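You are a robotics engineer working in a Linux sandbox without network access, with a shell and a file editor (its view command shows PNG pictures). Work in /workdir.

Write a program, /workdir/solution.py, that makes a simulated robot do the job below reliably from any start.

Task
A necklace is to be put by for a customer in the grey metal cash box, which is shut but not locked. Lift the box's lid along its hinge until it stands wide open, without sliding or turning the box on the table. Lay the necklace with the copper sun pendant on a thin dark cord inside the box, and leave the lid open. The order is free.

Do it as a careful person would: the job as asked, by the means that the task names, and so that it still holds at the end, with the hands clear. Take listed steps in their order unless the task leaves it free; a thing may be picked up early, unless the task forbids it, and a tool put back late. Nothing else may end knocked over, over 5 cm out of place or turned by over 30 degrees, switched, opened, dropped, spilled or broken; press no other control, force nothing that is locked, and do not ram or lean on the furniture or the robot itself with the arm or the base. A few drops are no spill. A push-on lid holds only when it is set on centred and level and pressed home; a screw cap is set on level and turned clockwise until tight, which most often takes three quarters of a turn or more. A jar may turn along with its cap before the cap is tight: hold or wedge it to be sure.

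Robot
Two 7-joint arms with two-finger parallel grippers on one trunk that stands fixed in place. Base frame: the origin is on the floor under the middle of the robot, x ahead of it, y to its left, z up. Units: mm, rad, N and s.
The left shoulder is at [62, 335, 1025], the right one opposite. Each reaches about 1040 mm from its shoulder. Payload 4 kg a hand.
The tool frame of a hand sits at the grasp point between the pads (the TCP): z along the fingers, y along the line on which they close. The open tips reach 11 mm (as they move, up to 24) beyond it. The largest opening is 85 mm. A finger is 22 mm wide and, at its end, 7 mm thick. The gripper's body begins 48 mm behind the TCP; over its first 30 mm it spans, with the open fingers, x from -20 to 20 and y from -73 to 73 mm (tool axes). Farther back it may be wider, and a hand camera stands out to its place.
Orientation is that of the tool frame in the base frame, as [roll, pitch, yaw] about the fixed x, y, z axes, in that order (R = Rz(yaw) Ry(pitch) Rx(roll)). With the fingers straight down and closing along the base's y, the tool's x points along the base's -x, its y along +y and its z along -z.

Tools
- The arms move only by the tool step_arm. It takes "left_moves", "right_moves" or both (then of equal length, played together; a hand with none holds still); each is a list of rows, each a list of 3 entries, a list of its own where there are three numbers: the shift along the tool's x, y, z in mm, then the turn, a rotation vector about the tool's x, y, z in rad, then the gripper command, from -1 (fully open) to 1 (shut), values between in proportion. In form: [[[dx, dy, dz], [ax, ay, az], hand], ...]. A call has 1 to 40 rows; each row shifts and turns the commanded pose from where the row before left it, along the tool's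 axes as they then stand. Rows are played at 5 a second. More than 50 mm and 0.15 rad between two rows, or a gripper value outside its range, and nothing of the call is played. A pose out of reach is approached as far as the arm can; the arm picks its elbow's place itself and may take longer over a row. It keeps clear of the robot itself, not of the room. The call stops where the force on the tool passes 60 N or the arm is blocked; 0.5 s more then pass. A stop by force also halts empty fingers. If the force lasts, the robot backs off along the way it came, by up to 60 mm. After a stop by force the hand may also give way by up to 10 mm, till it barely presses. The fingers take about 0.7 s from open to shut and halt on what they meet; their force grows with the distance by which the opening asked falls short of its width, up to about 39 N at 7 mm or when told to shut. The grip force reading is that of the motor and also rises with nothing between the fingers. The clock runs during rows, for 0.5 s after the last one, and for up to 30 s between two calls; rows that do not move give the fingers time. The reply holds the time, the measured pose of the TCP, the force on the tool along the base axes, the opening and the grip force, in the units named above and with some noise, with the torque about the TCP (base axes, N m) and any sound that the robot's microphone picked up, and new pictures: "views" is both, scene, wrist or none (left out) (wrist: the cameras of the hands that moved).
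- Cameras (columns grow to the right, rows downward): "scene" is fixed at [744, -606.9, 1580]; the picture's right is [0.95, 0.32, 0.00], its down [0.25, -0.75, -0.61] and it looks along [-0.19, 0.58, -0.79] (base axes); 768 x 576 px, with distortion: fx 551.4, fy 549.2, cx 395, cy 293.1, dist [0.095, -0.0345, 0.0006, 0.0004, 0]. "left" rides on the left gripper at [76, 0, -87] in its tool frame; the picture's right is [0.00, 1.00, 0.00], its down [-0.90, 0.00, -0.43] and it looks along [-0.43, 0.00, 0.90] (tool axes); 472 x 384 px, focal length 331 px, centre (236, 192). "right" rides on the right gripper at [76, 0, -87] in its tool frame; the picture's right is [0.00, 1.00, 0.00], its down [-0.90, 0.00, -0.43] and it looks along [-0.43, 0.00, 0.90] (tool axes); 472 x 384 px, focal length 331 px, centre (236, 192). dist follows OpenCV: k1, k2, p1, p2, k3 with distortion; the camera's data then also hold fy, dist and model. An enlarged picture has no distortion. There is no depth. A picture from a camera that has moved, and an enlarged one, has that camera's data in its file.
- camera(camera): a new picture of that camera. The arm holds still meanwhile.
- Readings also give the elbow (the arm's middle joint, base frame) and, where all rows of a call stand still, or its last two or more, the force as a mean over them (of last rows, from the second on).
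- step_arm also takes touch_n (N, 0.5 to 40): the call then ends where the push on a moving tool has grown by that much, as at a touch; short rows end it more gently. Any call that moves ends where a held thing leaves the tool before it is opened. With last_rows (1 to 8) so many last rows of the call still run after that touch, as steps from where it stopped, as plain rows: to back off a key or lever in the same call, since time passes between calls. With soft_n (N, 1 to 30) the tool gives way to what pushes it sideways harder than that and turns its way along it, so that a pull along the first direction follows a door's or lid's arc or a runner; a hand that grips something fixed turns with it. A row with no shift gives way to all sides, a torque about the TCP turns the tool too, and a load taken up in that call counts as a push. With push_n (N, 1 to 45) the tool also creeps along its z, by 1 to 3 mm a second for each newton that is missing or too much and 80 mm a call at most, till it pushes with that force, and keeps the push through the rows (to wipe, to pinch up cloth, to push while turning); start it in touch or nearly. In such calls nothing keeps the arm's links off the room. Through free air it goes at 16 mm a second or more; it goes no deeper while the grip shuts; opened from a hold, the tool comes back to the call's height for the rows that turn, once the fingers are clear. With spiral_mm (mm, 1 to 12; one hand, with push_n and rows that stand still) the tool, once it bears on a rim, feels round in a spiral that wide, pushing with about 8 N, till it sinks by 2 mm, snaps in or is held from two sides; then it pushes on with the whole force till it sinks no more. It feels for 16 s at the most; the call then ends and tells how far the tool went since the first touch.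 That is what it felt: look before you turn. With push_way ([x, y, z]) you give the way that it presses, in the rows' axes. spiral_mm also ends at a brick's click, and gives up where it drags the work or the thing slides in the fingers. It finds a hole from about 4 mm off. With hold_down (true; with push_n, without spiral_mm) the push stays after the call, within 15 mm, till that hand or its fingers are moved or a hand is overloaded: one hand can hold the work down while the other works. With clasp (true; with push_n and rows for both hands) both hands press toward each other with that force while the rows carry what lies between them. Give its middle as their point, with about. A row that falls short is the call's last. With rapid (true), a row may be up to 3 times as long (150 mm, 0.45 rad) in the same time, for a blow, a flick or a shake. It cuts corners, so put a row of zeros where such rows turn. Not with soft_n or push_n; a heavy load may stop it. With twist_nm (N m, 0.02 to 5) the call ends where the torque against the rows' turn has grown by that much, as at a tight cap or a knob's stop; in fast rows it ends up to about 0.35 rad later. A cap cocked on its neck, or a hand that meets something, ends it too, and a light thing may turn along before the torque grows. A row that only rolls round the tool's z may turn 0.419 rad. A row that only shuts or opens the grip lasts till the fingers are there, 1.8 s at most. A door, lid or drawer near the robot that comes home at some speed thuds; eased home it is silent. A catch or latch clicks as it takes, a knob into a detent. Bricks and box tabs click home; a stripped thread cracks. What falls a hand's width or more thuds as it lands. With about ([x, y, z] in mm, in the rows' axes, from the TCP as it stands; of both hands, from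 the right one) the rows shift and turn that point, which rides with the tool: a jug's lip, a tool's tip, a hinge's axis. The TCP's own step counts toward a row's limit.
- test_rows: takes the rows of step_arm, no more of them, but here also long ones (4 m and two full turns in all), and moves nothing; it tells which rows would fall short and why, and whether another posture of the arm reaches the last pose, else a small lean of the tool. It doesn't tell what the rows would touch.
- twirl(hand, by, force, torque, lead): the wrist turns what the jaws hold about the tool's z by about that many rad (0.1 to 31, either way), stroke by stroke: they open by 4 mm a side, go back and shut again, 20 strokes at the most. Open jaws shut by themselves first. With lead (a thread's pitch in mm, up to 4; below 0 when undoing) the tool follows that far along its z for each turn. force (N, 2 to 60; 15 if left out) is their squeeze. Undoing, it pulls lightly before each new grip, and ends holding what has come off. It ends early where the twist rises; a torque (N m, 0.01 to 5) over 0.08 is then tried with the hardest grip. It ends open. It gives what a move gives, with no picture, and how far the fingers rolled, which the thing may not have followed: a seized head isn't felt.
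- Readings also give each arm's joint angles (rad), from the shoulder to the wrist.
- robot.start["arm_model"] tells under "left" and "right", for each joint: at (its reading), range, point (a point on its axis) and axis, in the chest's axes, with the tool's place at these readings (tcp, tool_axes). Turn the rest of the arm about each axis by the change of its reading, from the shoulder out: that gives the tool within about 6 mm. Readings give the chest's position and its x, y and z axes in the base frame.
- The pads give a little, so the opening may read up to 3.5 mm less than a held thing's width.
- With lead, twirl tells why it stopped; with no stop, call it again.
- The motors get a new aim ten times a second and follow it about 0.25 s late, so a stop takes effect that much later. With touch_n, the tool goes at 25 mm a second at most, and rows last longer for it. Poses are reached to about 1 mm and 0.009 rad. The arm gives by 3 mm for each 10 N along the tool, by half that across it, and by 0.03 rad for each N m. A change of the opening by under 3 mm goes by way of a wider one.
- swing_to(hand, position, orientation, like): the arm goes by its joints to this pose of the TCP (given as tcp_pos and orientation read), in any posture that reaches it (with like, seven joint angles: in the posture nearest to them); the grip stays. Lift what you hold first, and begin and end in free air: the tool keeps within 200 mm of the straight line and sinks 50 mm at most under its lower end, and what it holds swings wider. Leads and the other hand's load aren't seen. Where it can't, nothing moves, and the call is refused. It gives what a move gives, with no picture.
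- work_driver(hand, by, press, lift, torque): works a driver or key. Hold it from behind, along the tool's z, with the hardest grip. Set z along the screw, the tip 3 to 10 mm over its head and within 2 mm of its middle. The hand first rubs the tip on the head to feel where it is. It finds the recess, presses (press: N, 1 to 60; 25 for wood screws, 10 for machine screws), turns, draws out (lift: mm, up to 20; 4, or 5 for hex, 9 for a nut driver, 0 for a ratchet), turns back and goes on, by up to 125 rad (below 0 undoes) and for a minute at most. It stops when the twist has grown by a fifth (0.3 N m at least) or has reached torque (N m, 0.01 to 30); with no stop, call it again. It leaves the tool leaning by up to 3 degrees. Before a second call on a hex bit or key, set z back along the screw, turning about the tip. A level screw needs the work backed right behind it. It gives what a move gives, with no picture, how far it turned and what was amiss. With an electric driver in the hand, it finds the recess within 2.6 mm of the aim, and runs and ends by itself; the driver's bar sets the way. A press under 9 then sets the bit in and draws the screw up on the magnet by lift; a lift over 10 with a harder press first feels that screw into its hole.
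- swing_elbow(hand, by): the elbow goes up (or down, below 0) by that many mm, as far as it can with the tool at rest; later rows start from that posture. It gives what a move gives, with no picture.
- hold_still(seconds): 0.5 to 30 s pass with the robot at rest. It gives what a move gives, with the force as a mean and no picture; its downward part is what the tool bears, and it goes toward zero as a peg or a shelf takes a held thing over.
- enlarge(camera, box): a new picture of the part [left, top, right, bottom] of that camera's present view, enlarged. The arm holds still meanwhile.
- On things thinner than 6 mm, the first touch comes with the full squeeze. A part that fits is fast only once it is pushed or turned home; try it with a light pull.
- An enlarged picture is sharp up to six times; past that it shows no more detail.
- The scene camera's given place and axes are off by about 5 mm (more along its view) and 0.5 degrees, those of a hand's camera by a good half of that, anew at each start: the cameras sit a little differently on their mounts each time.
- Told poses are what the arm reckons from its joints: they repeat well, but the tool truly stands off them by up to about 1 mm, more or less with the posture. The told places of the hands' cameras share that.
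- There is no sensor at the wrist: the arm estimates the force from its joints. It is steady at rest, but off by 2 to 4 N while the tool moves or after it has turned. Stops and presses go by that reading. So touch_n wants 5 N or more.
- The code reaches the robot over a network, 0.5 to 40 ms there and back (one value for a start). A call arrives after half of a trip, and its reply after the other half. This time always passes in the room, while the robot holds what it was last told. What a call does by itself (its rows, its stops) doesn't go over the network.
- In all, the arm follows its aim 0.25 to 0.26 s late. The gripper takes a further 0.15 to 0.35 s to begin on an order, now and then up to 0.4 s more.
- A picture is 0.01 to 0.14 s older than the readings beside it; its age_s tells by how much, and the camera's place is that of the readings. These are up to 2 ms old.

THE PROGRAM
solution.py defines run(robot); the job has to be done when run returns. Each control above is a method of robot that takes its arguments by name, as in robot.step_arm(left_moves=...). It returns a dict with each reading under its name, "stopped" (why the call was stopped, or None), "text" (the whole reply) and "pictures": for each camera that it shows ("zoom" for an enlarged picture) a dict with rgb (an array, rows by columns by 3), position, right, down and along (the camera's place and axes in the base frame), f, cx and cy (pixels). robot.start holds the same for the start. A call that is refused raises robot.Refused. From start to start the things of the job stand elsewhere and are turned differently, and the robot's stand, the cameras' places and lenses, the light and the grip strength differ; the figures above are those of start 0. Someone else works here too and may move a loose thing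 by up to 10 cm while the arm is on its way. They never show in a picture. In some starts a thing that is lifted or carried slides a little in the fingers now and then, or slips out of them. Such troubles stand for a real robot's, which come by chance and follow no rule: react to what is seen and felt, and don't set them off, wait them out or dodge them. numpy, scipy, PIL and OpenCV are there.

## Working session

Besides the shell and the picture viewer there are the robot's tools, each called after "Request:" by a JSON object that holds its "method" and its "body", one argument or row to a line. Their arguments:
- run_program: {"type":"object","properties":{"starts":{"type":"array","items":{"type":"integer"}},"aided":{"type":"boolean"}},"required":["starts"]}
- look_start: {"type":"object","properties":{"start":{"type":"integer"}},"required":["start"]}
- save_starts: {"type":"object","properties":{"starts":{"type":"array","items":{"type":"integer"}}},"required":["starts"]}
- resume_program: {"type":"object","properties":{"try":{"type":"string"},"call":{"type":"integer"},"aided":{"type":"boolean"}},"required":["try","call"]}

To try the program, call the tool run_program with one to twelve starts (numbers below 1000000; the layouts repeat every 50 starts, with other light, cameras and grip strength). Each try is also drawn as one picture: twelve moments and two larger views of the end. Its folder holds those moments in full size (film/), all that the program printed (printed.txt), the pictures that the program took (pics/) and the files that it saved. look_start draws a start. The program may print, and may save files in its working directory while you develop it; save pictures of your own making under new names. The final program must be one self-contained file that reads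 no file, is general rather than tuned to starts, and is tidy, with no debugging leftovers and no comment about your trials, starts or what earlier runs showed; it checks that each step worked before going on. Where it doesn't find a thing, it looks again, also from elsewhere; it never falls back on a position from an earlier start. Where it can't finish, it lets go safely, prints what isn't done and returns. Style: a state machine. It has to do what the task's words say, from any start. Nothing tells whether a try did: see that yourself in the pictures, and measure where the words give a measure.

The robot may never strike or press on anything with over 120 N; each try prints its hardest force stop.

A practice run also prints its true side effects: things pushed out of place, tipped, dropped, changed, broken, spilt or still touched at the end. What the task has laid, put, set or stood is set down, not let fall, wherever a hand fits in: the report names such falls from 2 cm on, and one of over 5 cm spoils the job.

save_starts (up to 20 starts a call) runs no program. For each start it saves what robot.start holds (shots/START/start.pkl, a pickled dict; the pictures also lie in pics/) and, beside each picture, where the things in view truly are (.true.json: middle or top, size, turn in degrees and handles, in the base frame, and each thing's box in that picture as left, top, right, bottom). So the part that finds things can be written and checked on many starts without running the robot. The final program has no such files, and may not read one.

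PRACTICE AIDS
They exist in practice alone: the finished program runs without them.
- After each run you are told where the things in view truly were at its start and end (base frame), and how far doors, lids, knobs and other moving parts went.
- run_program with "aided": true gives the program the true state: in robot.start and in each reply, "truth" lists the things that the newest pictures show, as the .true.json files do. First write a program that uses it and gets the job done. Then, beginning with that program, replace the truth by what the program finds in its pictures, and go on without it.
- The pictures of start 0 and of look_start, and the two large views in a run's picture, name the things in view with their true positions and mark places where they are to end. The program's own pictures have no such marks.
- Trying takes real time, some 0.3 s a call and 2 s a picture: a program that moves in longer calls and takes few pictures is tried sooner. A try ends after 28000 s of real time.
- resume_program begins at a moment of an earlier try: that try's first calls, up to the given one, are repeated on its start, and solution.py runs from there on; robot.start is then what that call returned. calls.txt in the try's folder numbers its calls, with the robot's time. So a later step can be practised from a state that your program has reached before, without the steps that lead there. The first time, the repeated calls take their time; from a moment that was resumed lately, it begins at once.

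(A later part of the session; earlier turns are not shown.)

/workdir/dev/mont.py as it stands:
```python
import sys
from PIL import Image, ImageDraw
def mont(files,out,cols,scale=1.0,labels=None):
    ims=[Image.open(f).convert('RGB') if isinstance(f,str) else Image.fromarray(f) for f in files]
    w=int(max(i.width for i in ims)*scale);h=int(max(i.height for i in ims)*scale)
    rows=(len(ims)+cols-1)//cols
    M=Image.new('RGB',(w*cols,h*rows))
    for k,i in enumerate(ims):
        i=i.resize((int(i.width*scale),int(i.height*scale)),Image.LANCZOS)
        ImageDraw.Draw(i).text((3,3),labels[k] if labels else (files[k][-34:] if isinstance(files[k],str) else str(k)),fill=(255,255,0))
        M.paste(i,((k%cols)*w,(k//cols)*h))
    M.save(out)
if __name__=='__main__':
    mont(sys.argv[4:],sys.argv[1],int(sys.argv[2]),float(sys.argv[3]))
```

View /workdir/pics/m1.png

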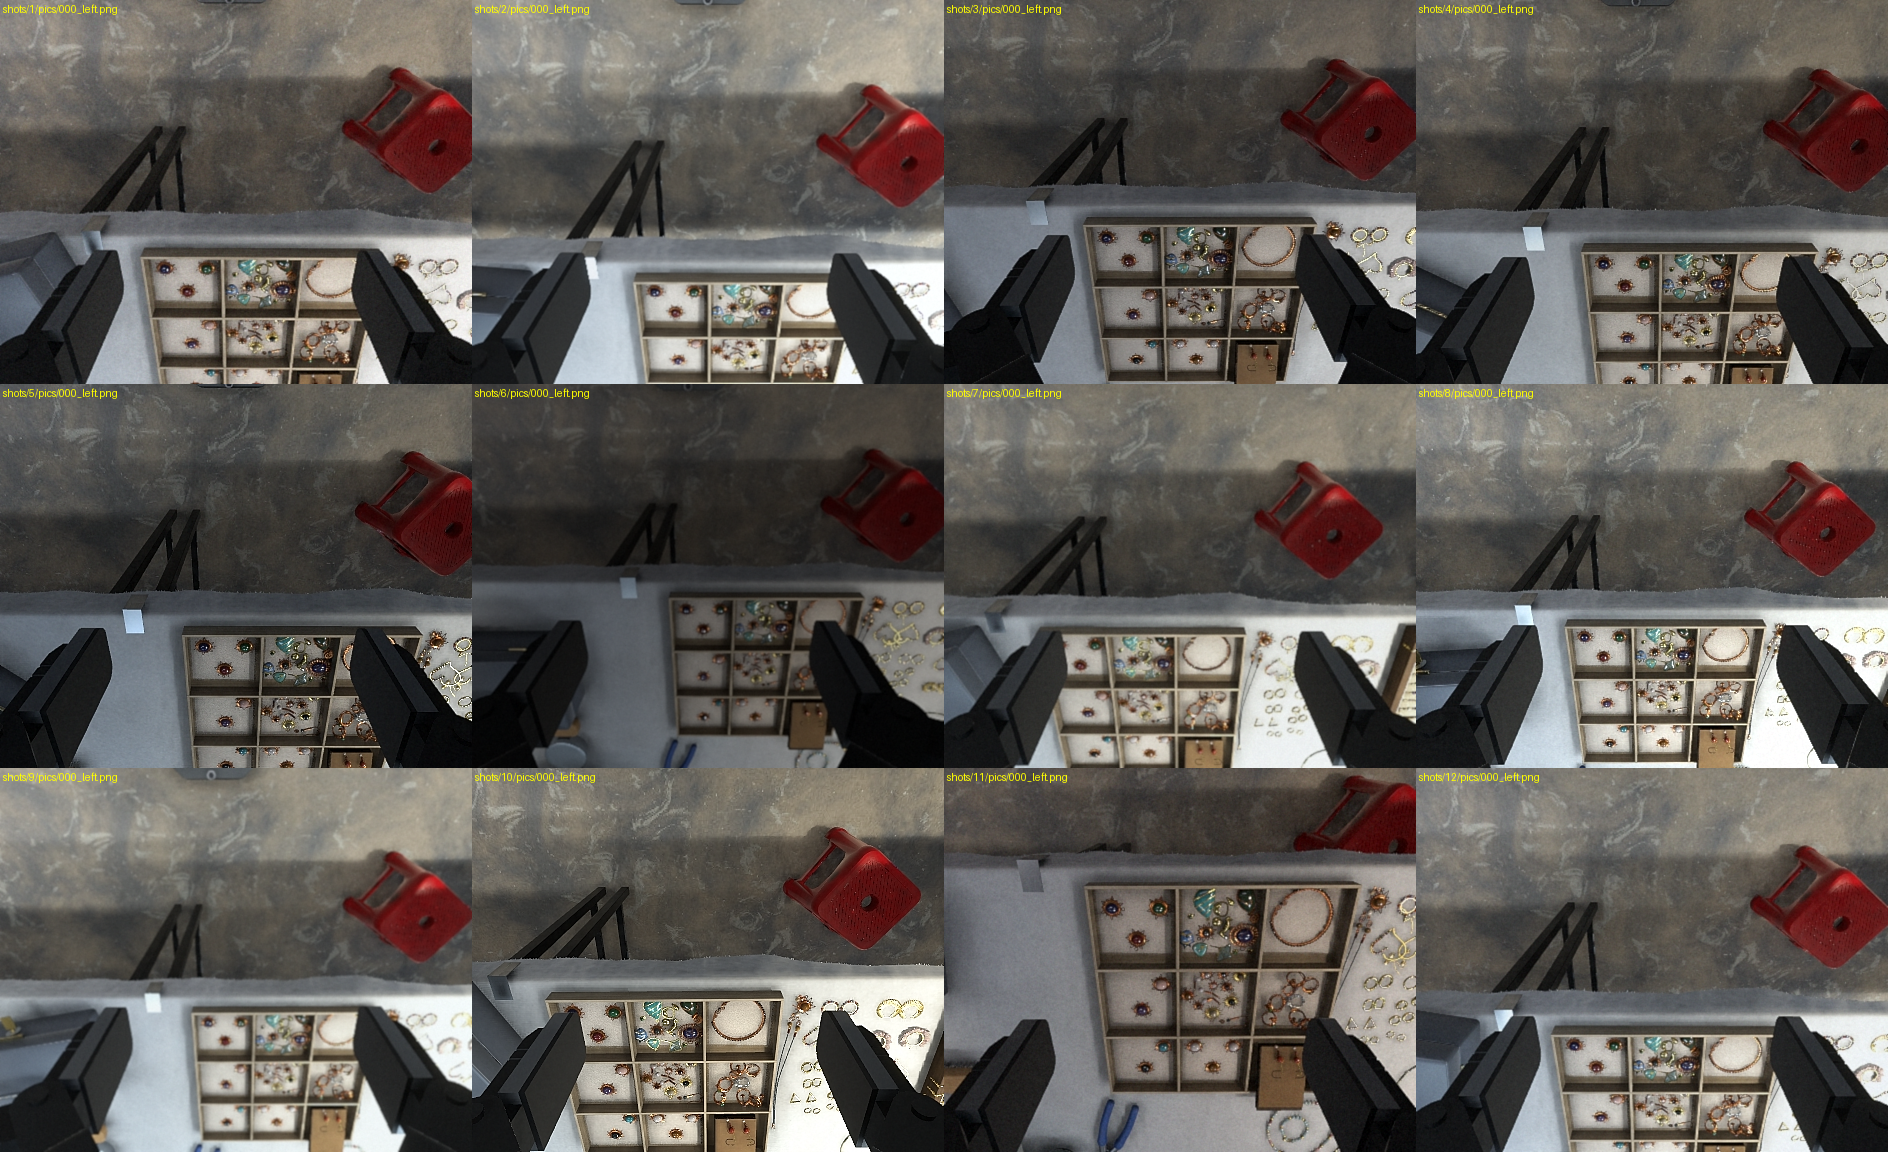

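View /workdir/pics/m2.png

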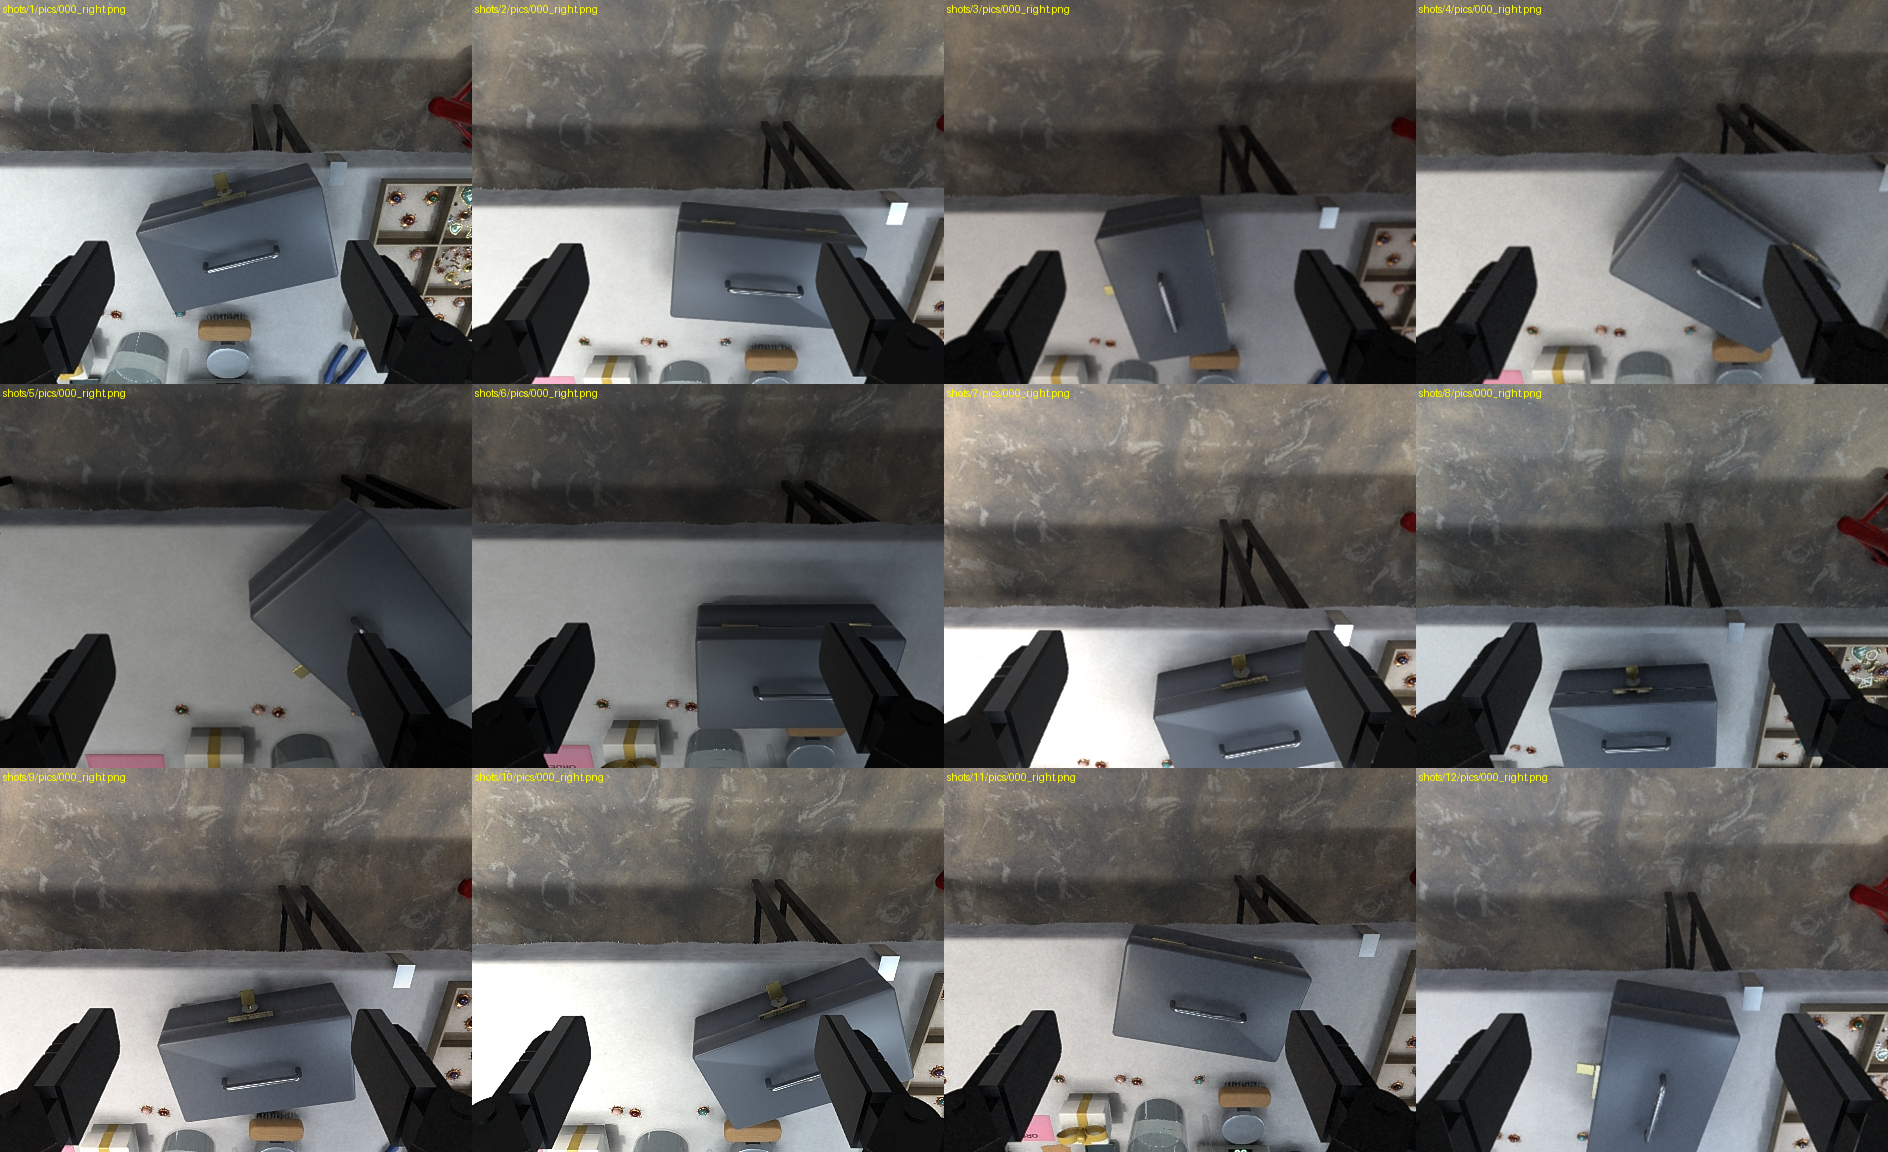

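```bash
cd /workdir; cat > dev/lib0.py <<'E'
import numpy as np, cv2, pickle
from scipy.spatial.transform import Rotation as Rot
UP=np.array([0,0,1.])
def unit(v):
    v=np.asarray(v,float); return v/np.linalg.norm(v)
def turn(axis,a): return Rot.from_rotvec(unit(axis)*a).as_matrix()
def frame(z,x):
    z=unit(z); x=np.asarray(x,float); x=unit(x-z*(x@z)); return np.column_stack([x,np.cross(z,x),z])
def cmd(w): return float(np.clip(1-2*w/85.,-1,1))
CAM=np.array([76,0,-87.]); CAMZ=unit([-.43,0,.9025])
class Arm:
    def __init__(s,robot,side):
        s.r=robot; s.side=side; s.take(robot.start); s.g=cmd(s.opening) if s.last[side+'_grasp_force']<5 else 1.
    def take(s,rep):
        s.last=rep; k=s.side+'_'
        if k+'tcp_pos' in rep:
            s.p=np.array(rep[k+'tcp_pos'],float); s.R=Rot.from_euler('xyz',rep[k+'orientation']).as_matrix()
            s.opening=rep[k+'opening']; s.q=np.array(rep[k+'joint angles']); s.F=np.array(rep[k+'force'])
        return rep
    def rows(s,poses,step=40,ang=.14):
        out=[];p,R=s.p,s.R
        for p1,R1 in poses:
            p1=np.asarray(p1,float)
            if R1 is None: R1=R
            rv=Rot.from_matrix(R.T@R1).as_rotvec()
            n=max(1,int(np.ceil(max(np.linalg.norm(p1-p)/step,np.linalg.norm(rv)/ang))))
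            d=(p1-p)/n; dR=Rot.from_rotvec(rv/n).as_matrix()
            for i in range(n):
                out.append([(R.T@d).tolist(),(rv/n).tolist(),s.g]); R=R@dR
            p=p1
        return out
    def play(s,rows,views=None,**kw):
        for i in range(0,len(rows),40):
            a=dict(kw); a[s.side+'_moves']=rows[i:i+40]
            if views and i+40>=len(rows): a['views']=views
            rep=s.take(s.r.step_arm(**a))
            if rep['stopped']: print('STOP',rep['stopped']); break
        s.log()
        return rep
    def log(s,tag=''):
        r=s.last
        print(tag,s.side,'t',r.get('time'),'p',s.p.round(1),'F',s.F,'T',r[s.side+'_torque'],'open',s.opening,'gf',r[s.side+'_grasp_force'],'q',s.q,[ (k,v) for k,v in r.items() if 'sound' in k or 'heard' in k])
    def go(s,p,R=None,step=40,ang=.14,**kw): return s.play(s.rows([(p,R)],step,ang),**kw)
    def path(s,poses,step=40,ang=.14,**kw): return s.play(s.rows(poses,step,ang),**kw)
    def grip(s,w,n=1,**kw):
        s.g=cmd(w); return s.play([[[0,0,0],[0,0,0],s.g]]*n,**kw)
    def swing(s,p,R,like=None):
        a={} if like is None else {'like':[float(x) for x in like]}
        rep=s.take(s.r.swing_to(hand=s.side,position=[float(x) for x in p],orientation=Rot.from_matrix(R).as_euler('xyz').tolist(),**a)); s.log('swing'); return rep
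    def view_pose(s,target,R,dist):
        return np.asarray(target,float)-R@CAMZ*dist-R@CAM
def truth(rep):
    t=rep.get('truth') or []
    if isinstance(t,dict): t=t.get('things',t)
    return {x['name']:x for x in t}
E
cat dev/lib0.py > solution.py; cat >> solution.py <<'E'
def run(robot):
    print(type(robot.start['truth']))
    T=truth(robot.start)
    L=Arm(robot,'left');A=Arm(robot,'right')
    lid=T['lid of the cash box'];piv=np.array(lid['pivot']);h=np.array(lid['handles'][0]);ax=unit(lid['axis'])
    fr=np.cross(UP,ax)
    print(fr)
    R0=A.R.copy()
    A.go(A.view_pose(h,R0,330),R0); robot.camera(camera='right')
    # side view
    R1=frame([0,.55,-.83],[0,-1,0])
    print(robot.test_rows(right_moves=A.rows([(A.view_pose(h+[0,0,-10],R1,330),R1)],1000,3))['text'])
    A.swing(A.view_pose(h+[0,0,-10],R1,330),R1); robot.camera(camera='right')
    robot.enlarge(camera='right',box=[118,96,354,288])
    robot.enlarge(camera='scene',box=[400,360,520,450])
    R1=frame([0.6,0,-.8],[-1,0,0])
    A.swing(A.view_pose(h+[0,0,10],R1,330),R1); robot.camera(camera='right')
    z=robot.enlarge(camera='right',box=[156,130,316,260]); print({k:(v if k!='rgb' else v.shape) for k,v in z['pictures']['zoom'].items()}); print(z['text'])
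    n=np.array(T['copper sun necklace']['centre'])
    L.go(L.view_pose(n+[0,0,0],R0,330),R0); robot.camera(camera='left')
    robot.enlarge(camera='left',box=[118,0,354,192])
    L.go(L.view_pose(n+[-90,0,0],R0,200),R0); robot.camera(camera='left')
    robot.enlarge(camera='left',box=[118,96,354,288])
    # grip the handle
    al=np.radians(30)
    A.go(h+[-50,0,150],R0)
    Rg=frame(-UP*np.cos(al)-fr*np.sin(al),ax)
    A.grip(26)
    pg=h-Rg[:,2]*15
    A.swing(pg-Rg[:,2]*60,Rg)
    robot.camera(camera='right')
    A.go(pg,Rg,step=10,touch_n=8)
    robot.camera(camera='right')
    A.grip(0,2)
    def arc(a): M=turn(ax,np.radians(a)); return piv+M@(pg-piv),M@Rg
    for a in (10,20,30,40):
        rep=A.path([arc(a-5),arc(a)])
    rep=robot.camera(camera='scene'); print(truth(rep)['lid of the cash box'],truth(rep)['cash box'])
    rep=A.grip(26,4,views='scene'); print(truth(rep)['lid of the cash box']);print(rep['text'])
    rep=A.go(A.p-A.R[:,2]*50,step=10,views='scene'); print(truth(rep)['lid of the cash box']);print(rep['text'])
E
```

```text
(no output)
```

Request:
{"method": "run_program", "body": {
  "starts": [0],
  "aided": true
}}

```text
start 0: the program crashed; ended at 24 s after 19 calls; force stops 0; side effects: none; picture: runs/002_start0/film.png
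truly, at the start (base frame, mm): lid of the cash box middle [667.0, -242.0, 828.0], turned to -0.0 degrees (shut 0.0, open 100.0); copper sun necklace middle [691.0, 284.0, 753.0], turned -90.0 degrees; cash box middle [671.0, -242.0, 777.0], turned 88.0 degrees; cash box key middle [738.0, -238.0, 785.0], turned to 90.0 degrees (shut 0.0, open 90.0); turquoise shell pendant middle [580.0, 82.0, 757.0], turned -90.0 degrees; drop charm middle [577.0, 113.0, 756.0], turned -90.0 degrees; green stone pendant middle [581.0, 135.0, 759.0], turned -90.0 degrees; dolphin charm middle [586.0, 103.0, 756.0], turned -90.0 degrees; malachite sun pendant middle [585.0, 28.0, 758.0], turned -90.0 degrees; shell charm middle [602.0, 98.0, 756.0], turned -90.0 degrees; linen liner middle [602.0, 100.0, 753.0], turned -90.0 degrees; seahorse charm middle [609.0, 108.0, 758.0], turned -90.0 degrees; copper sun charm middle [616.0, 86.0, 758.0], turned -90.0 degrees; lapis pendant middle [622.0, 132.0, 758.0], turned -90.0 degrees; fish bead middle [626.0, 62.0, 757.0], turned -90.0 degrees; lapis sun pendant middle [585.0, -27.0, 758.0], turned -90.0 degrees
truly, at the end (base frame, mm): lid of the cash box middle [667.0, -242.0, 828.0], turned to -0.0 degrees (shut 0.0, open 100.0); copper sun necklace middle [691.0, 284.0, 753.0], turned -90.0 degrees; cash box middle [671.0, -242.0, 777.0], turned 88.0 degrees; beaded ring earring middle [584.0, 328.0, 752.0], turned -90.0 degrees; wire heart earring middle [634.0, 318.0, 753.0], turned -90.0 degrees; beaded ring earring middle [583.0, 355.0, 752.0], turned -90.0 degrees; copper bangle middle [597.0, 200.0, 756.0], turned -90.0 degrees; linen liner middle [602.0, 203.0, 754.0], turned -90.0 degrees; wire heart earring middle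 [633.0, 353.0, 752.0], turned -90.0 degrees; oval hoop earring middle [691.0, 309.0, 752.0], turned -90.0 degrees; oval hoop earring middle [688.0, 328.0, 752.0], turned -90.0 degrees; wide plain copper ring middle [677.0, 201.0, 765.0], turned -90.0 degrees; jasper copper ring middle [690.0, 226.0, 757.0], turned -90.0 degrees; fluted hoop earring middle [586.0, 410.0, 751.0], turned -90.0 degrees; large hoop earring middle [690.0, 363.0, 751.0], turned -90.0 degrees; rose quartz earring middle [643.0, 405.0, 754.0], turned -90.0 degrees
truly, parts that move: lid of the cash box turns from 0 (shut) to 100 (open) degrees: -0 at the start, -0 to -0 on the way, -0 at the end; cash box key turns from 0 (shut) to 90 (open) degrees: 90 at the start, 90 to 90 on the way, 90 at the end; start key of the ultrasonic cleaner slides from 0 (shut) to 2 (open) mm: -0 at the start, -0 to -0 on the way, -0 at the end
<class 'list'>
[ 0.99920096 -0.03996804  0.        ]
 right t 1.5 p [ 599.7 -241.1 1059.1] F [ 0.4 -1.3  1.6] T [0.16, 0.08, -0.02] open 85.1 gf 0.1 q [ 0.548  0.667  0.852  1.023 -0.478  1.634 -2.991] []
every row is in reach
swing right t 6.8 p [ 666.  -413.4  978.2] F [-0.3 -0.3  0.7] T [0.47, 0.18, -0.18] open 85.1 gf 0.0 q [-0.572  1.021 -0.611  0.695 -0.061  1.639 -1.382] []
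swing right t 16.7 p [ 487.  -241.6  988.1] F [0.  1.3 4.1] T [-0.34, 0.33, -0.14] open 85.1 gf 0.0 q [-0.754  0.218 -1.25   2.222  1.157  0.503  1.763] []
{'position': array([ 373.5, -242.4, 1010.1]), 'right': array([-0.0023,  1.    , -0.0024]), 'down': array([0.4622, 0.0032, 0.8868]), 'along': array([ 0.8868,  0.0009, -0.4622]), 'f': 975.5, 'cx': 236.0, 'cy': 183.2, 'age_s': 0.031, 'rgb': (384, 472, 3)}
2.95 times; it has an f, cx and cy of its own
 left t 18.9 p [625.7 284.8 964.4] F [ 1.2 -1.7  1.3] T [0.09, 0.1, 0.17] open 85.1 gf 0.6 q [-0.068  0.7   -0.29   1.14   0.187  1.33   2.937] []
 left t 20.2 p [590.6 283.7 845.4] F [0.7 1.  1.9] T [-0.34, 0.13, -0.04] open 85.1 gf 0.1 q [-0.094  0.752 -0.311  1.47   0.257  0.96   2.854] []
 right t 22.0 p [ 615.2 -242.2  998.2] F [-1.5  0.5 -0.7] T [-0.12, -0.29, -0.13] open 85.1 gf 0.2 q [-0.281  0.853 -1.061  1.07   0.709  1.564  2.552] []
 right t 23.5 p [ 616.2 -242.3  998.6] F [-0.6  1.   0.9] T [-0.21, -0.14, -0.11] open 26.5 gf 0.1 q [-0.276  0.853 -1.058  1.068  0.712  1.566  2.55 ] []
Traceback (most recent call last):
  File "solution.py", line 85, in run
    A.swing(pg-Rg[:,2]*60,Rg)
    ~~~~~~~^^^^^^^^^^^^^^^^^^
  File "solution.py", line 49, in swing
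    rep=s.take(s.r.swing_to(hand=s.side,position=[float(x) for x in p],orientation=Rot.from_matrix(R).as_euler('xyz').tolist(),**a)); s.log('swing'); return rep
               ~~~~~~~~~~~~^^^^^^^^^^^^^^^^^^^^^^^^^^^^^^^^^^^^^^^^^^^^^^^^^^^^^^^^^^^^^^^^^^^^^^^^^^^^^^^^^^^^^^^^^^^^^^^^^^^^^^^^
Refused: it found no way there; nothing moved
```

```bash
cd /workdir; ls runs/002_start0 runs/002_start0/*/; cat runs/002_start0/calls.txt | cut -c1-200; python3 dev/mont.py pics/m1.png 3 1.0 runs/002_start0/pics/0{0[1-9],1*}*.png
```

```text
runs/002_start0:
calls.txt
film
film.png
pics
printed.txt
solution.py

runs/002_start0/film/:
00_0s.png
01_0s.png
02_7s.png
03_7s.png
04_7s.png
05_17s.png
06_17s.png
07_22s.png
08_22s.png
09_22s.png
10_24s.png
11_24s.png

runs/002_start0/pics/:
000_left.json
000_left.png
000_right.json
000_right.png
000_scene.json
000_scene.png
002_right.json
002_right.png
006_right.json
006_right.png
007_zoom.json
007_zoom.png
008_zoom.json
008_zoom.png
011_right.json
011_right.png
012_zoom.json
012_zoom.png
014_left.json
014_left.png
015_zoom.json
015_zoom.png
017_left.json
017_left.png
018_zoom.json
018_zoom.png
1 1.5 s step_arm
2 1.6 s camera
3 1.6 s test_rows
4 6.8 s swing_to
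5 6.9 s camera
6 6.9 s enlarge
7 6.9 s enlarge
8 16.7 s swing_to
9 16.7 s camera
10 16.7 s enlarge
11 18.9 s step_arm
12 18.9 s camera
13 18.9 s enlarge
14 20.2 s step_arm
15 20.2 s camera
16 20.2 s enlarge
17 22.0 s step_arm
18 23.5 s step_arm
```

View /workdir/pics/m1.png

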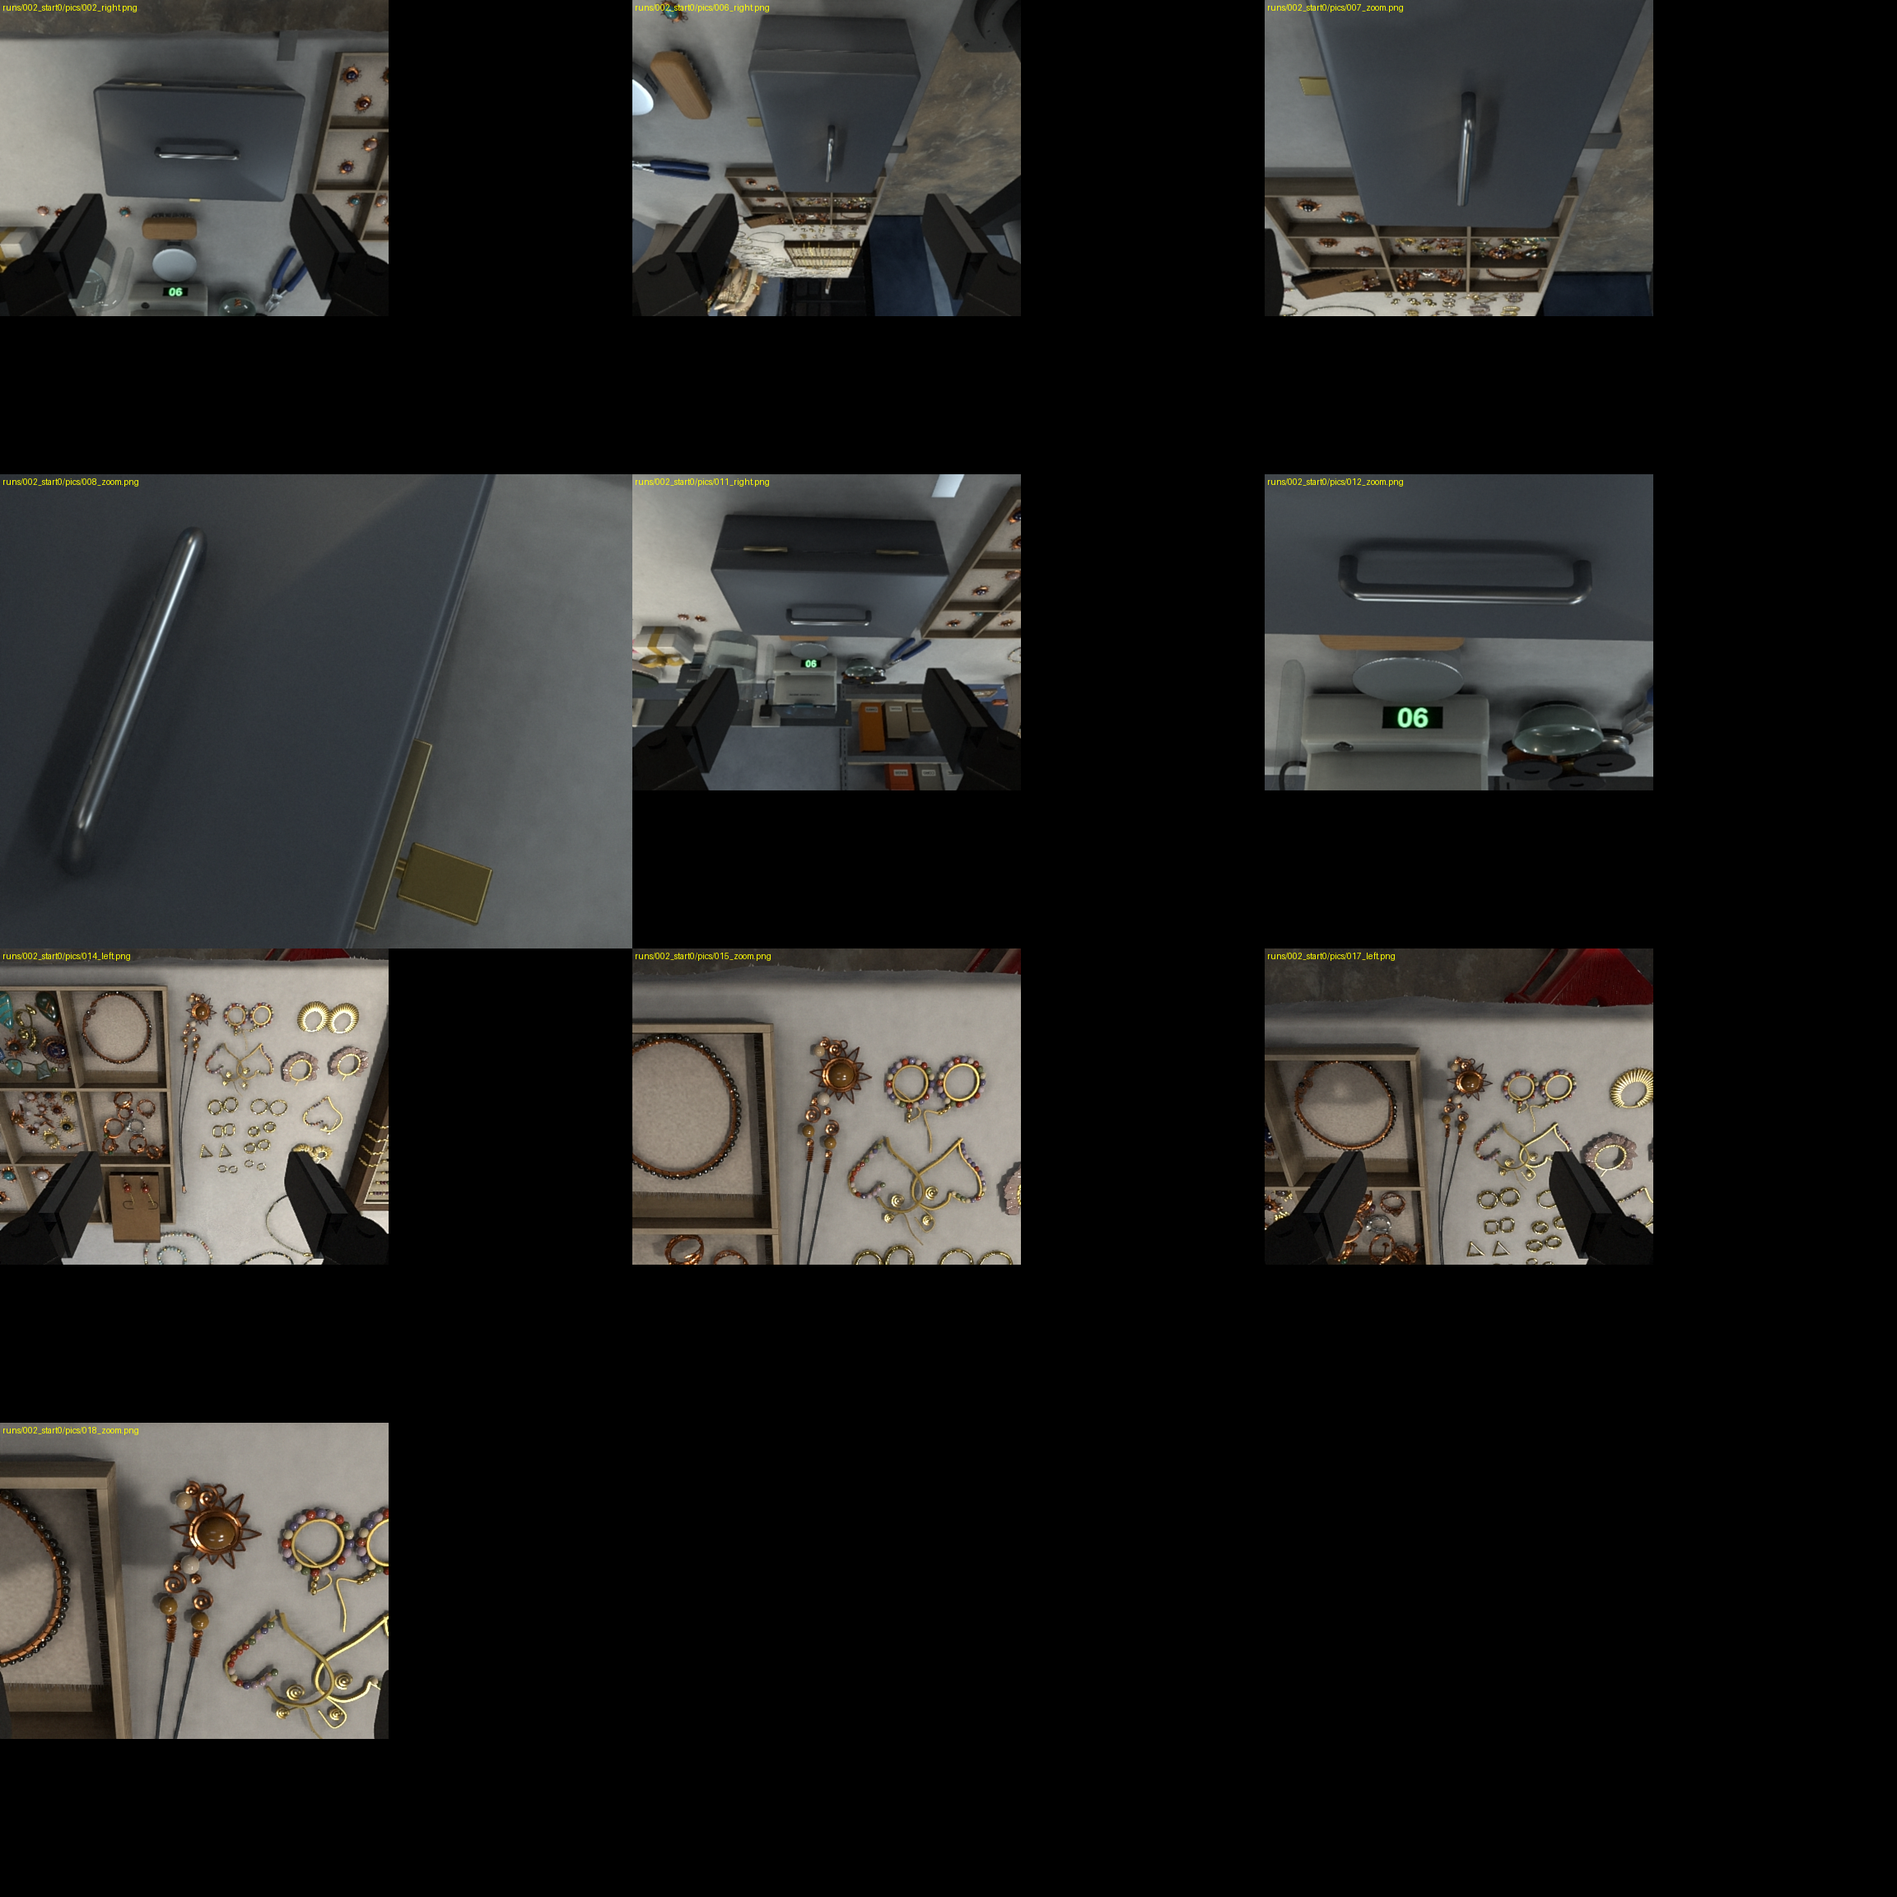

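```bash
cd /workdir; cat > dev/vis.py <<'E'
import json,numpy as np,cv2
from PIL import Image
def load(f):
    p=json.load(open(f[:-4]+'.json')); p={k:(np.array(v) if isinstance(v,list) else v) for k,v in p.items()}; p['rgb']=np.array(Image.open(f).convert('RGB')); return p
def project(p,P):
    d=np.asarray(P,float)-p['position']; z=d@p['along']; x=d@p['right']/z; y=d@p['down']/z
    if 'dist' in p:
        k1,k2,p1,p2,k3=p['dist']; r=x*x+y*y; g=1+r*(k1+r*(k2+r*k3))
        x,y=x*g+2*p1*x*y+p2*(r+2*x*x),y*g+p1*(r+2*y*y)+2*p2*x*y
    return np.stack([p['cx']+p['f']*x,p['cy']+p.get('fy',p['f'])*y],-1)
def ortho(p,x0,x1,y0,y1,z,res,grid=10):
    X,Y=np.meshgrid(np.arange(x0,x1,res),np.arange(y1,y0,-res))
    uv=(project(p,np.stack([X,Y,X*0+z],-1))-.5).astype(np.float32)
    im=cv2.remap(p['rgb'],uv[...,0],uv[...,1],cv2.INTER_CUBIC)
    if grid:
        for x in range(int(np.ceil(x0/grid))*grid,int(x1),grid):
            for y in range(int(np.ceil(y0/grid))*grid,int(y1),grid): cv2.circle(im,(int((x-x0)/res),int((y1-y)/res)),1,(0,255,255),-1)
            if x%(2*grid)==0: cv2.putText(im,str(x),(int((x-x0)/res)-12,10),0,.4,(255,255,0))
        for y in range(int(np.ceil(y0/grid))*grid,int(y1),grid): cv2.putText(im,str(y),(0,int((y1-y)/res)+4),0,.4,(255,255,0))
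    return im
E
python3 -c "
import sys;sys.path.insert(0,'dev')
from vis import *
a=ortho(load('runs/002_start0/pics/018_zoom.png'),540,700,240,340,753,.16)
b=ortho(load('runs/002_start0/pics/014_left.png'),530,850,230,350,751,.32)
Image.fromarray(np.vstack([a,b])).save('pics/m1.png')"
cat dev/lib0.py > solution.py; cat >> solution.py <<'E'
def run(robot):
    T=truth(robot.start)
    L=Arm(robot,'left');A=Arm(robot,'right')
    lid=T['lid of the cash box'];piv=np.array(lid['pivot']);h=np.array(lid['handles'][0]);ax=unit(lid['axis'])
    fr=np.cross(UP,ax)
    R0=A.R.copy()
    al=np.radians(10)
    Rg=frame(-UP*np.cos(al)-fr*np.sin(al),ax)
    A.grip(26)
    pg=h-Rg[:,2]*13
    A.swing(pg-Rg[:,2]*60,Rg)
    robot.camera(camera='right')
    A.go(pg,Rg,step=10,touch_n=8)
    A.grip(0,2)
    robot.camera(camera='right')
    def arc(a): M=turn(ax,np.radians(a)); return piv+M@(pg-piv),M@Rg
    def show(rep): t=truth(rep); print(t['lid of the cash box']['now'],t['lid of the cash box']['pivot'],t['cash box']['yaw'])
    for a in (10,20,30,40):
        rep=A.path([arc(a-5),arc(a)])
    show(robot.camera(camera='scene'))
    rep=A.grip(26,4,views='scene'); show(rep);print(rep['text'])
    rep=A.go(A.p-A.R[:,2]*50,step=10,views='scene'); show(rep);print(rep['text'])
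E
```

```text
(no output)
```

View /workdir/pics/m1.png

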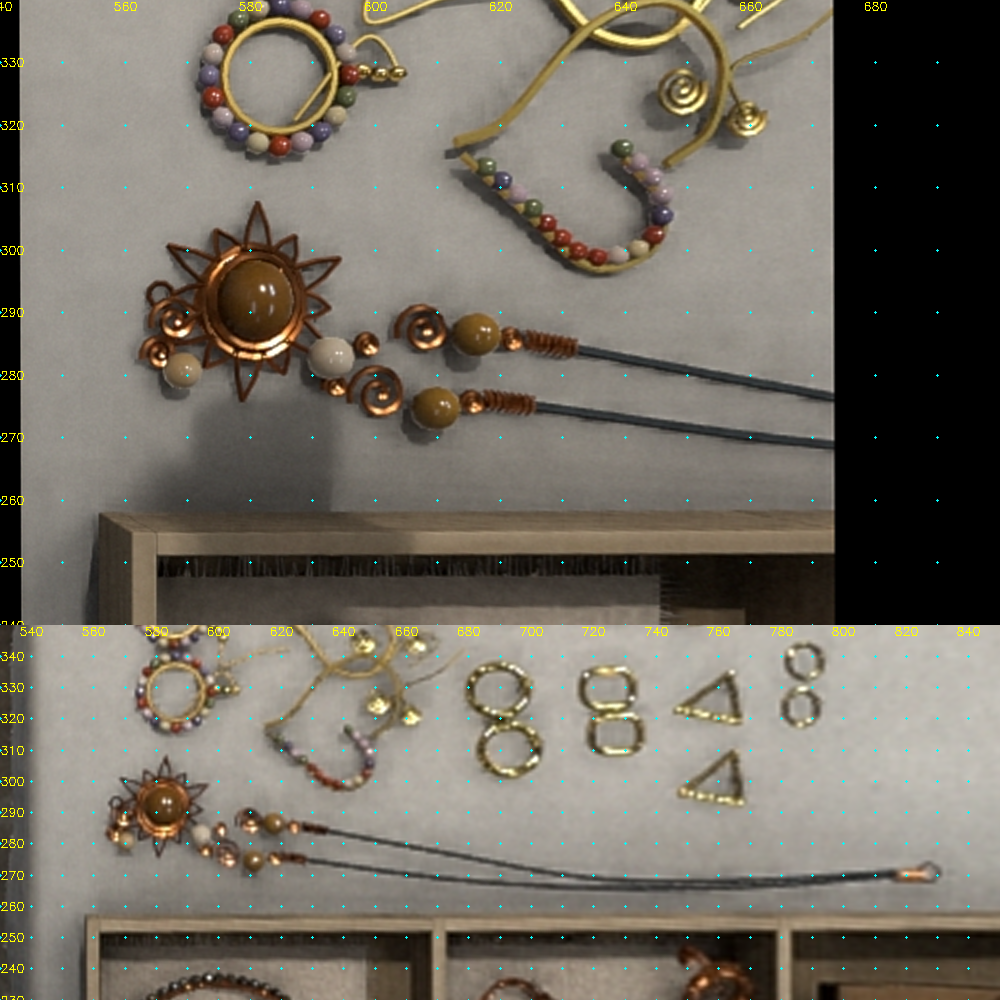

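Request:
{"method": "run_program", "body": {
  "starts": [0],
  "aided": true
}}

```text
start 0: the program ran to its end; ended at 16 s after 13 calls; force stops 0; side effects: none; picture: runs/003_start0/film.png
truly, at the start (base frame, mm): lid of the cash box middle [667.0, -242.0, 828.0], turned to -0.0 degrees (shut 0.0, open 100.0); copper sun necklace middle [691.0, 284.0, 753.0], turned -90.0 degrees; cash box middle [671.0, -242.0, 777.0], turned 88.0 degrees; cash box key middle [738.0, -238.0, 785.0], turned to 90.0 degrees (shut 0.0, open 90.0); turquoise shell pendant middle [580.0, 82.0, 757.0], turned -90.0 degrees; drop charm middle [577.0, 113.0, 756.0], turned -90.0 degrees; green stone pendant middle [581.0, 135.0, 759.0], turned -90.0 degrees; dolphin charm middle [586.0, 103.0, 756.0], turned -90.0 degrees; malachite sun pendant middle [585.0, 28.0, 758.0], turned -90.0 degrees; shell charm middle [602.0, 98.0, 756.0], turned -90.0 degrees; linen liner middle [602.0, 100.0, 753.0], turned -90.0 degrees; seahorse charm middle [609.0, 108.0, 758.0], turned -90.0 degrees; copper sun charm middle [616.0, 86.0, 758.0], turned -90.0 degrees; lapis pendant middle [622.0, 132.0, 758.0], turned -90.0 degrees; fish bead middle [626.0, 62.0, 757.0], turned -90.0 degrees; lapis sun pendant middle [585.0, -27.0, 758.0], turned -90.0 degrees
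truly, at the end (base frame, mm): lid of the cash box middle [667.0, -242.0, 828.0], turned to -0.0 degrees (shut 0.0, open 100.0); copper sun necklace middle [691.0, 284.0, 753.0], turned -90.0 degrees; cash box middle [671.0, -243.0, 777.0], turned 87.0 degrees; cash box key middle [738.0, -239.0, 785.0], turned to 90.0 degrees (shut 0.0, open 90.0); lapis sun pendant middle [585.0, -27.0, 758.0], turned -90.0 degrees; linen liner middle [602.0, -2.0, 754.0], turned -90.0 degrees; garnet sun pendant middle [625.0, 0.0, 758.0], turned -90.0 degrees; jewellery brush middle [840.0, -290.0, 767.0], turned -90.0 degrees; malachite sun pendant middle [585.0, 28.0, 758.0], turned -90.0 degrees; linen liner middle [711.0, -2.0, 754.0], turned -90.0 degrees; turquoise wrapped pendant middle [822.0, -372.0, 754.0], turned -90.0 degrees; amethyst sun pendant middle [729.0, 0.0, 758.0], turned -90.0 degrees; rose quartz sun pendant middle [689.0, 29.0, 758.0], turned -90.0 degrees; fish bead middle [626.0, 62.0, 757.0], turned -90.0 degrees; enamel charm middle [641.0, 78.0, 756.0], turned -90.0 degrees; turquoise shell pendant middle [580.0, 82.0, 757.0], turned -90.0 degrees
truly, parts that move: lid of the cash box turns from 0 (shut) to 100 (open) degrees: -0 at the start, -0 to 41.3 on the way, -0 at the end; cash box key turns from 0 (shut) to 90 (open) degrees: 90 at the start, 90 to 90 on the way, 90 at the end
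1 -0.012  1.162 -1.747] []
 right t 10.9 p [ 642.7 -241.1  885.1] F [ 1.2  3.5 -7.1] T [0.03, -0.16, -0.23] open 7.6 gf 38.7 q [ 0.188  0.686  0.035  1.421  0.016  0.867 -1.78 ] []
 right t 11.8 p [ 630.3 -241.8  894. ] F [ 1.7 -0.1 -8.6] T [0.16, 0.03, 0.14] open 7.6 gf 38.7 q [ 0.248  0.569  0.082  1.667  0.059  0.571 -1.845] []
 right t 12.8 p [ 613.2 -239.9  900.9] F [-1.3 -0.6 -8. ] T [0.11, -0.01, -0.25] open 7.6 gf 38.8 q [ 0.394  0.483  0.218  1.908  0.138  0.26  -1.967] []
41.3 [591.0, -239.0, 807.0] 87.0
 right t 14.6 p [ 613.3 -239.7  901.3] F [ 1.5  1.8 -1.2] T [-0.07, 0.02, -0.23] open 26.0 gf 0.1 q [ 0.394  0.482  0.218  1.915  0.138  0.246 -1.967] [('heard', 'thud')]
-0.0 [590.0, -239.0, 805.0] 87.0
time: 14.6
left_tcp_pos: [451.6, 88.3, 1117.5]
left_orientation: [-3.141, 0.0, -3.14]
left_force: [1.7, -0.7, 2.0]
left_mean force: [1.87, -0.97, 1.71]
left_torque: [0.06, 0.12, 0.01]
left_opening: 85.1
left_grasp_force: 0.1
left_joint angles: [0.328, 0.379, -0.358, 1.183, 0.129, 1.6, 2.48]
left_elbow: [207.0, 286.1, 1417.0]
right_tcp_pos: [613.3, -239.7, 901.3]
right_orientation: [-2.613, 0.001, -1.616]
right_force: [1.5, 1.8, -1.2]
right_mean force: [0.88, 0.93, -3.41]
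right_torque: [-0.07, 0.02, -0.23]
right_opening: 26.0
right_grasp_force: 0.1
right_joint angles: [0.394, 0.482, 0.218, 1.915, 0.138, 0.246, -1.967]
right_elbow: [242.9, -260.1, 1397.0]
right joints allow a turn about the tool's z of: [2.269, -5.934]
chest position: [0.0, -0.1, 1024.9]
chest axes: [[1.0, 0.0, 0.0], [0.0, 1.0, 0.0], [0.0, 0.0, 1.0]]
heard: thud
 right t 16.3 p [ 587.7 -238.4  945. ] F [ 1.5  0.8 -1.6] T [0.15, -0.01, -0.02] open 26.0 gf 0.0 q [ 0.445  0.36   0.25   1.936  0.147  0.347 -1.976] []
-0.0 [590.0, -239.0, 805.0] 87.0
time: 16.3
left_tcp_pos: [451.6, 88.3, 1117.4]
left_orientation: [-3.141, 0.0, -3.14]
left_force: [1.7, -0.9, 0.4]
left_torque: [0.13, 0.15, 0.01]
left_opening: 85.1
left_grasp_force: 0.1
left_joint angles: [0.328, 0.379, -0.358, 1.183, 0.129, 1.6, 2.48]
left_elbow: [207.0, 286.1, 1417.0]
right_tcp_pos: [587.7, -238.4, 945.0]
right_orientation: [-2.613, 0.001, -1.616]
right_force: [1.5, 0.8, -1.6]
right_torque: [0.15, -0.01, -0.02]
right_opening: 26.0
right_grasp_force: 0.0
right_joint angles: [0.445, 0.36, 0.25, 1.936, 0.147, 0.347, -1.976]
right_elbow: [197.1, -271.0, 1418.1]
right joints allow a turn about the tool's z of: [2.269, -5.934]
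chest position: [0.0, -0.1, 1024.9]
chest axes: [[1.0, 0.0, 0.0], [0.0, 1.0, 0.0], [0.0, 0.0, 1.0]]
```

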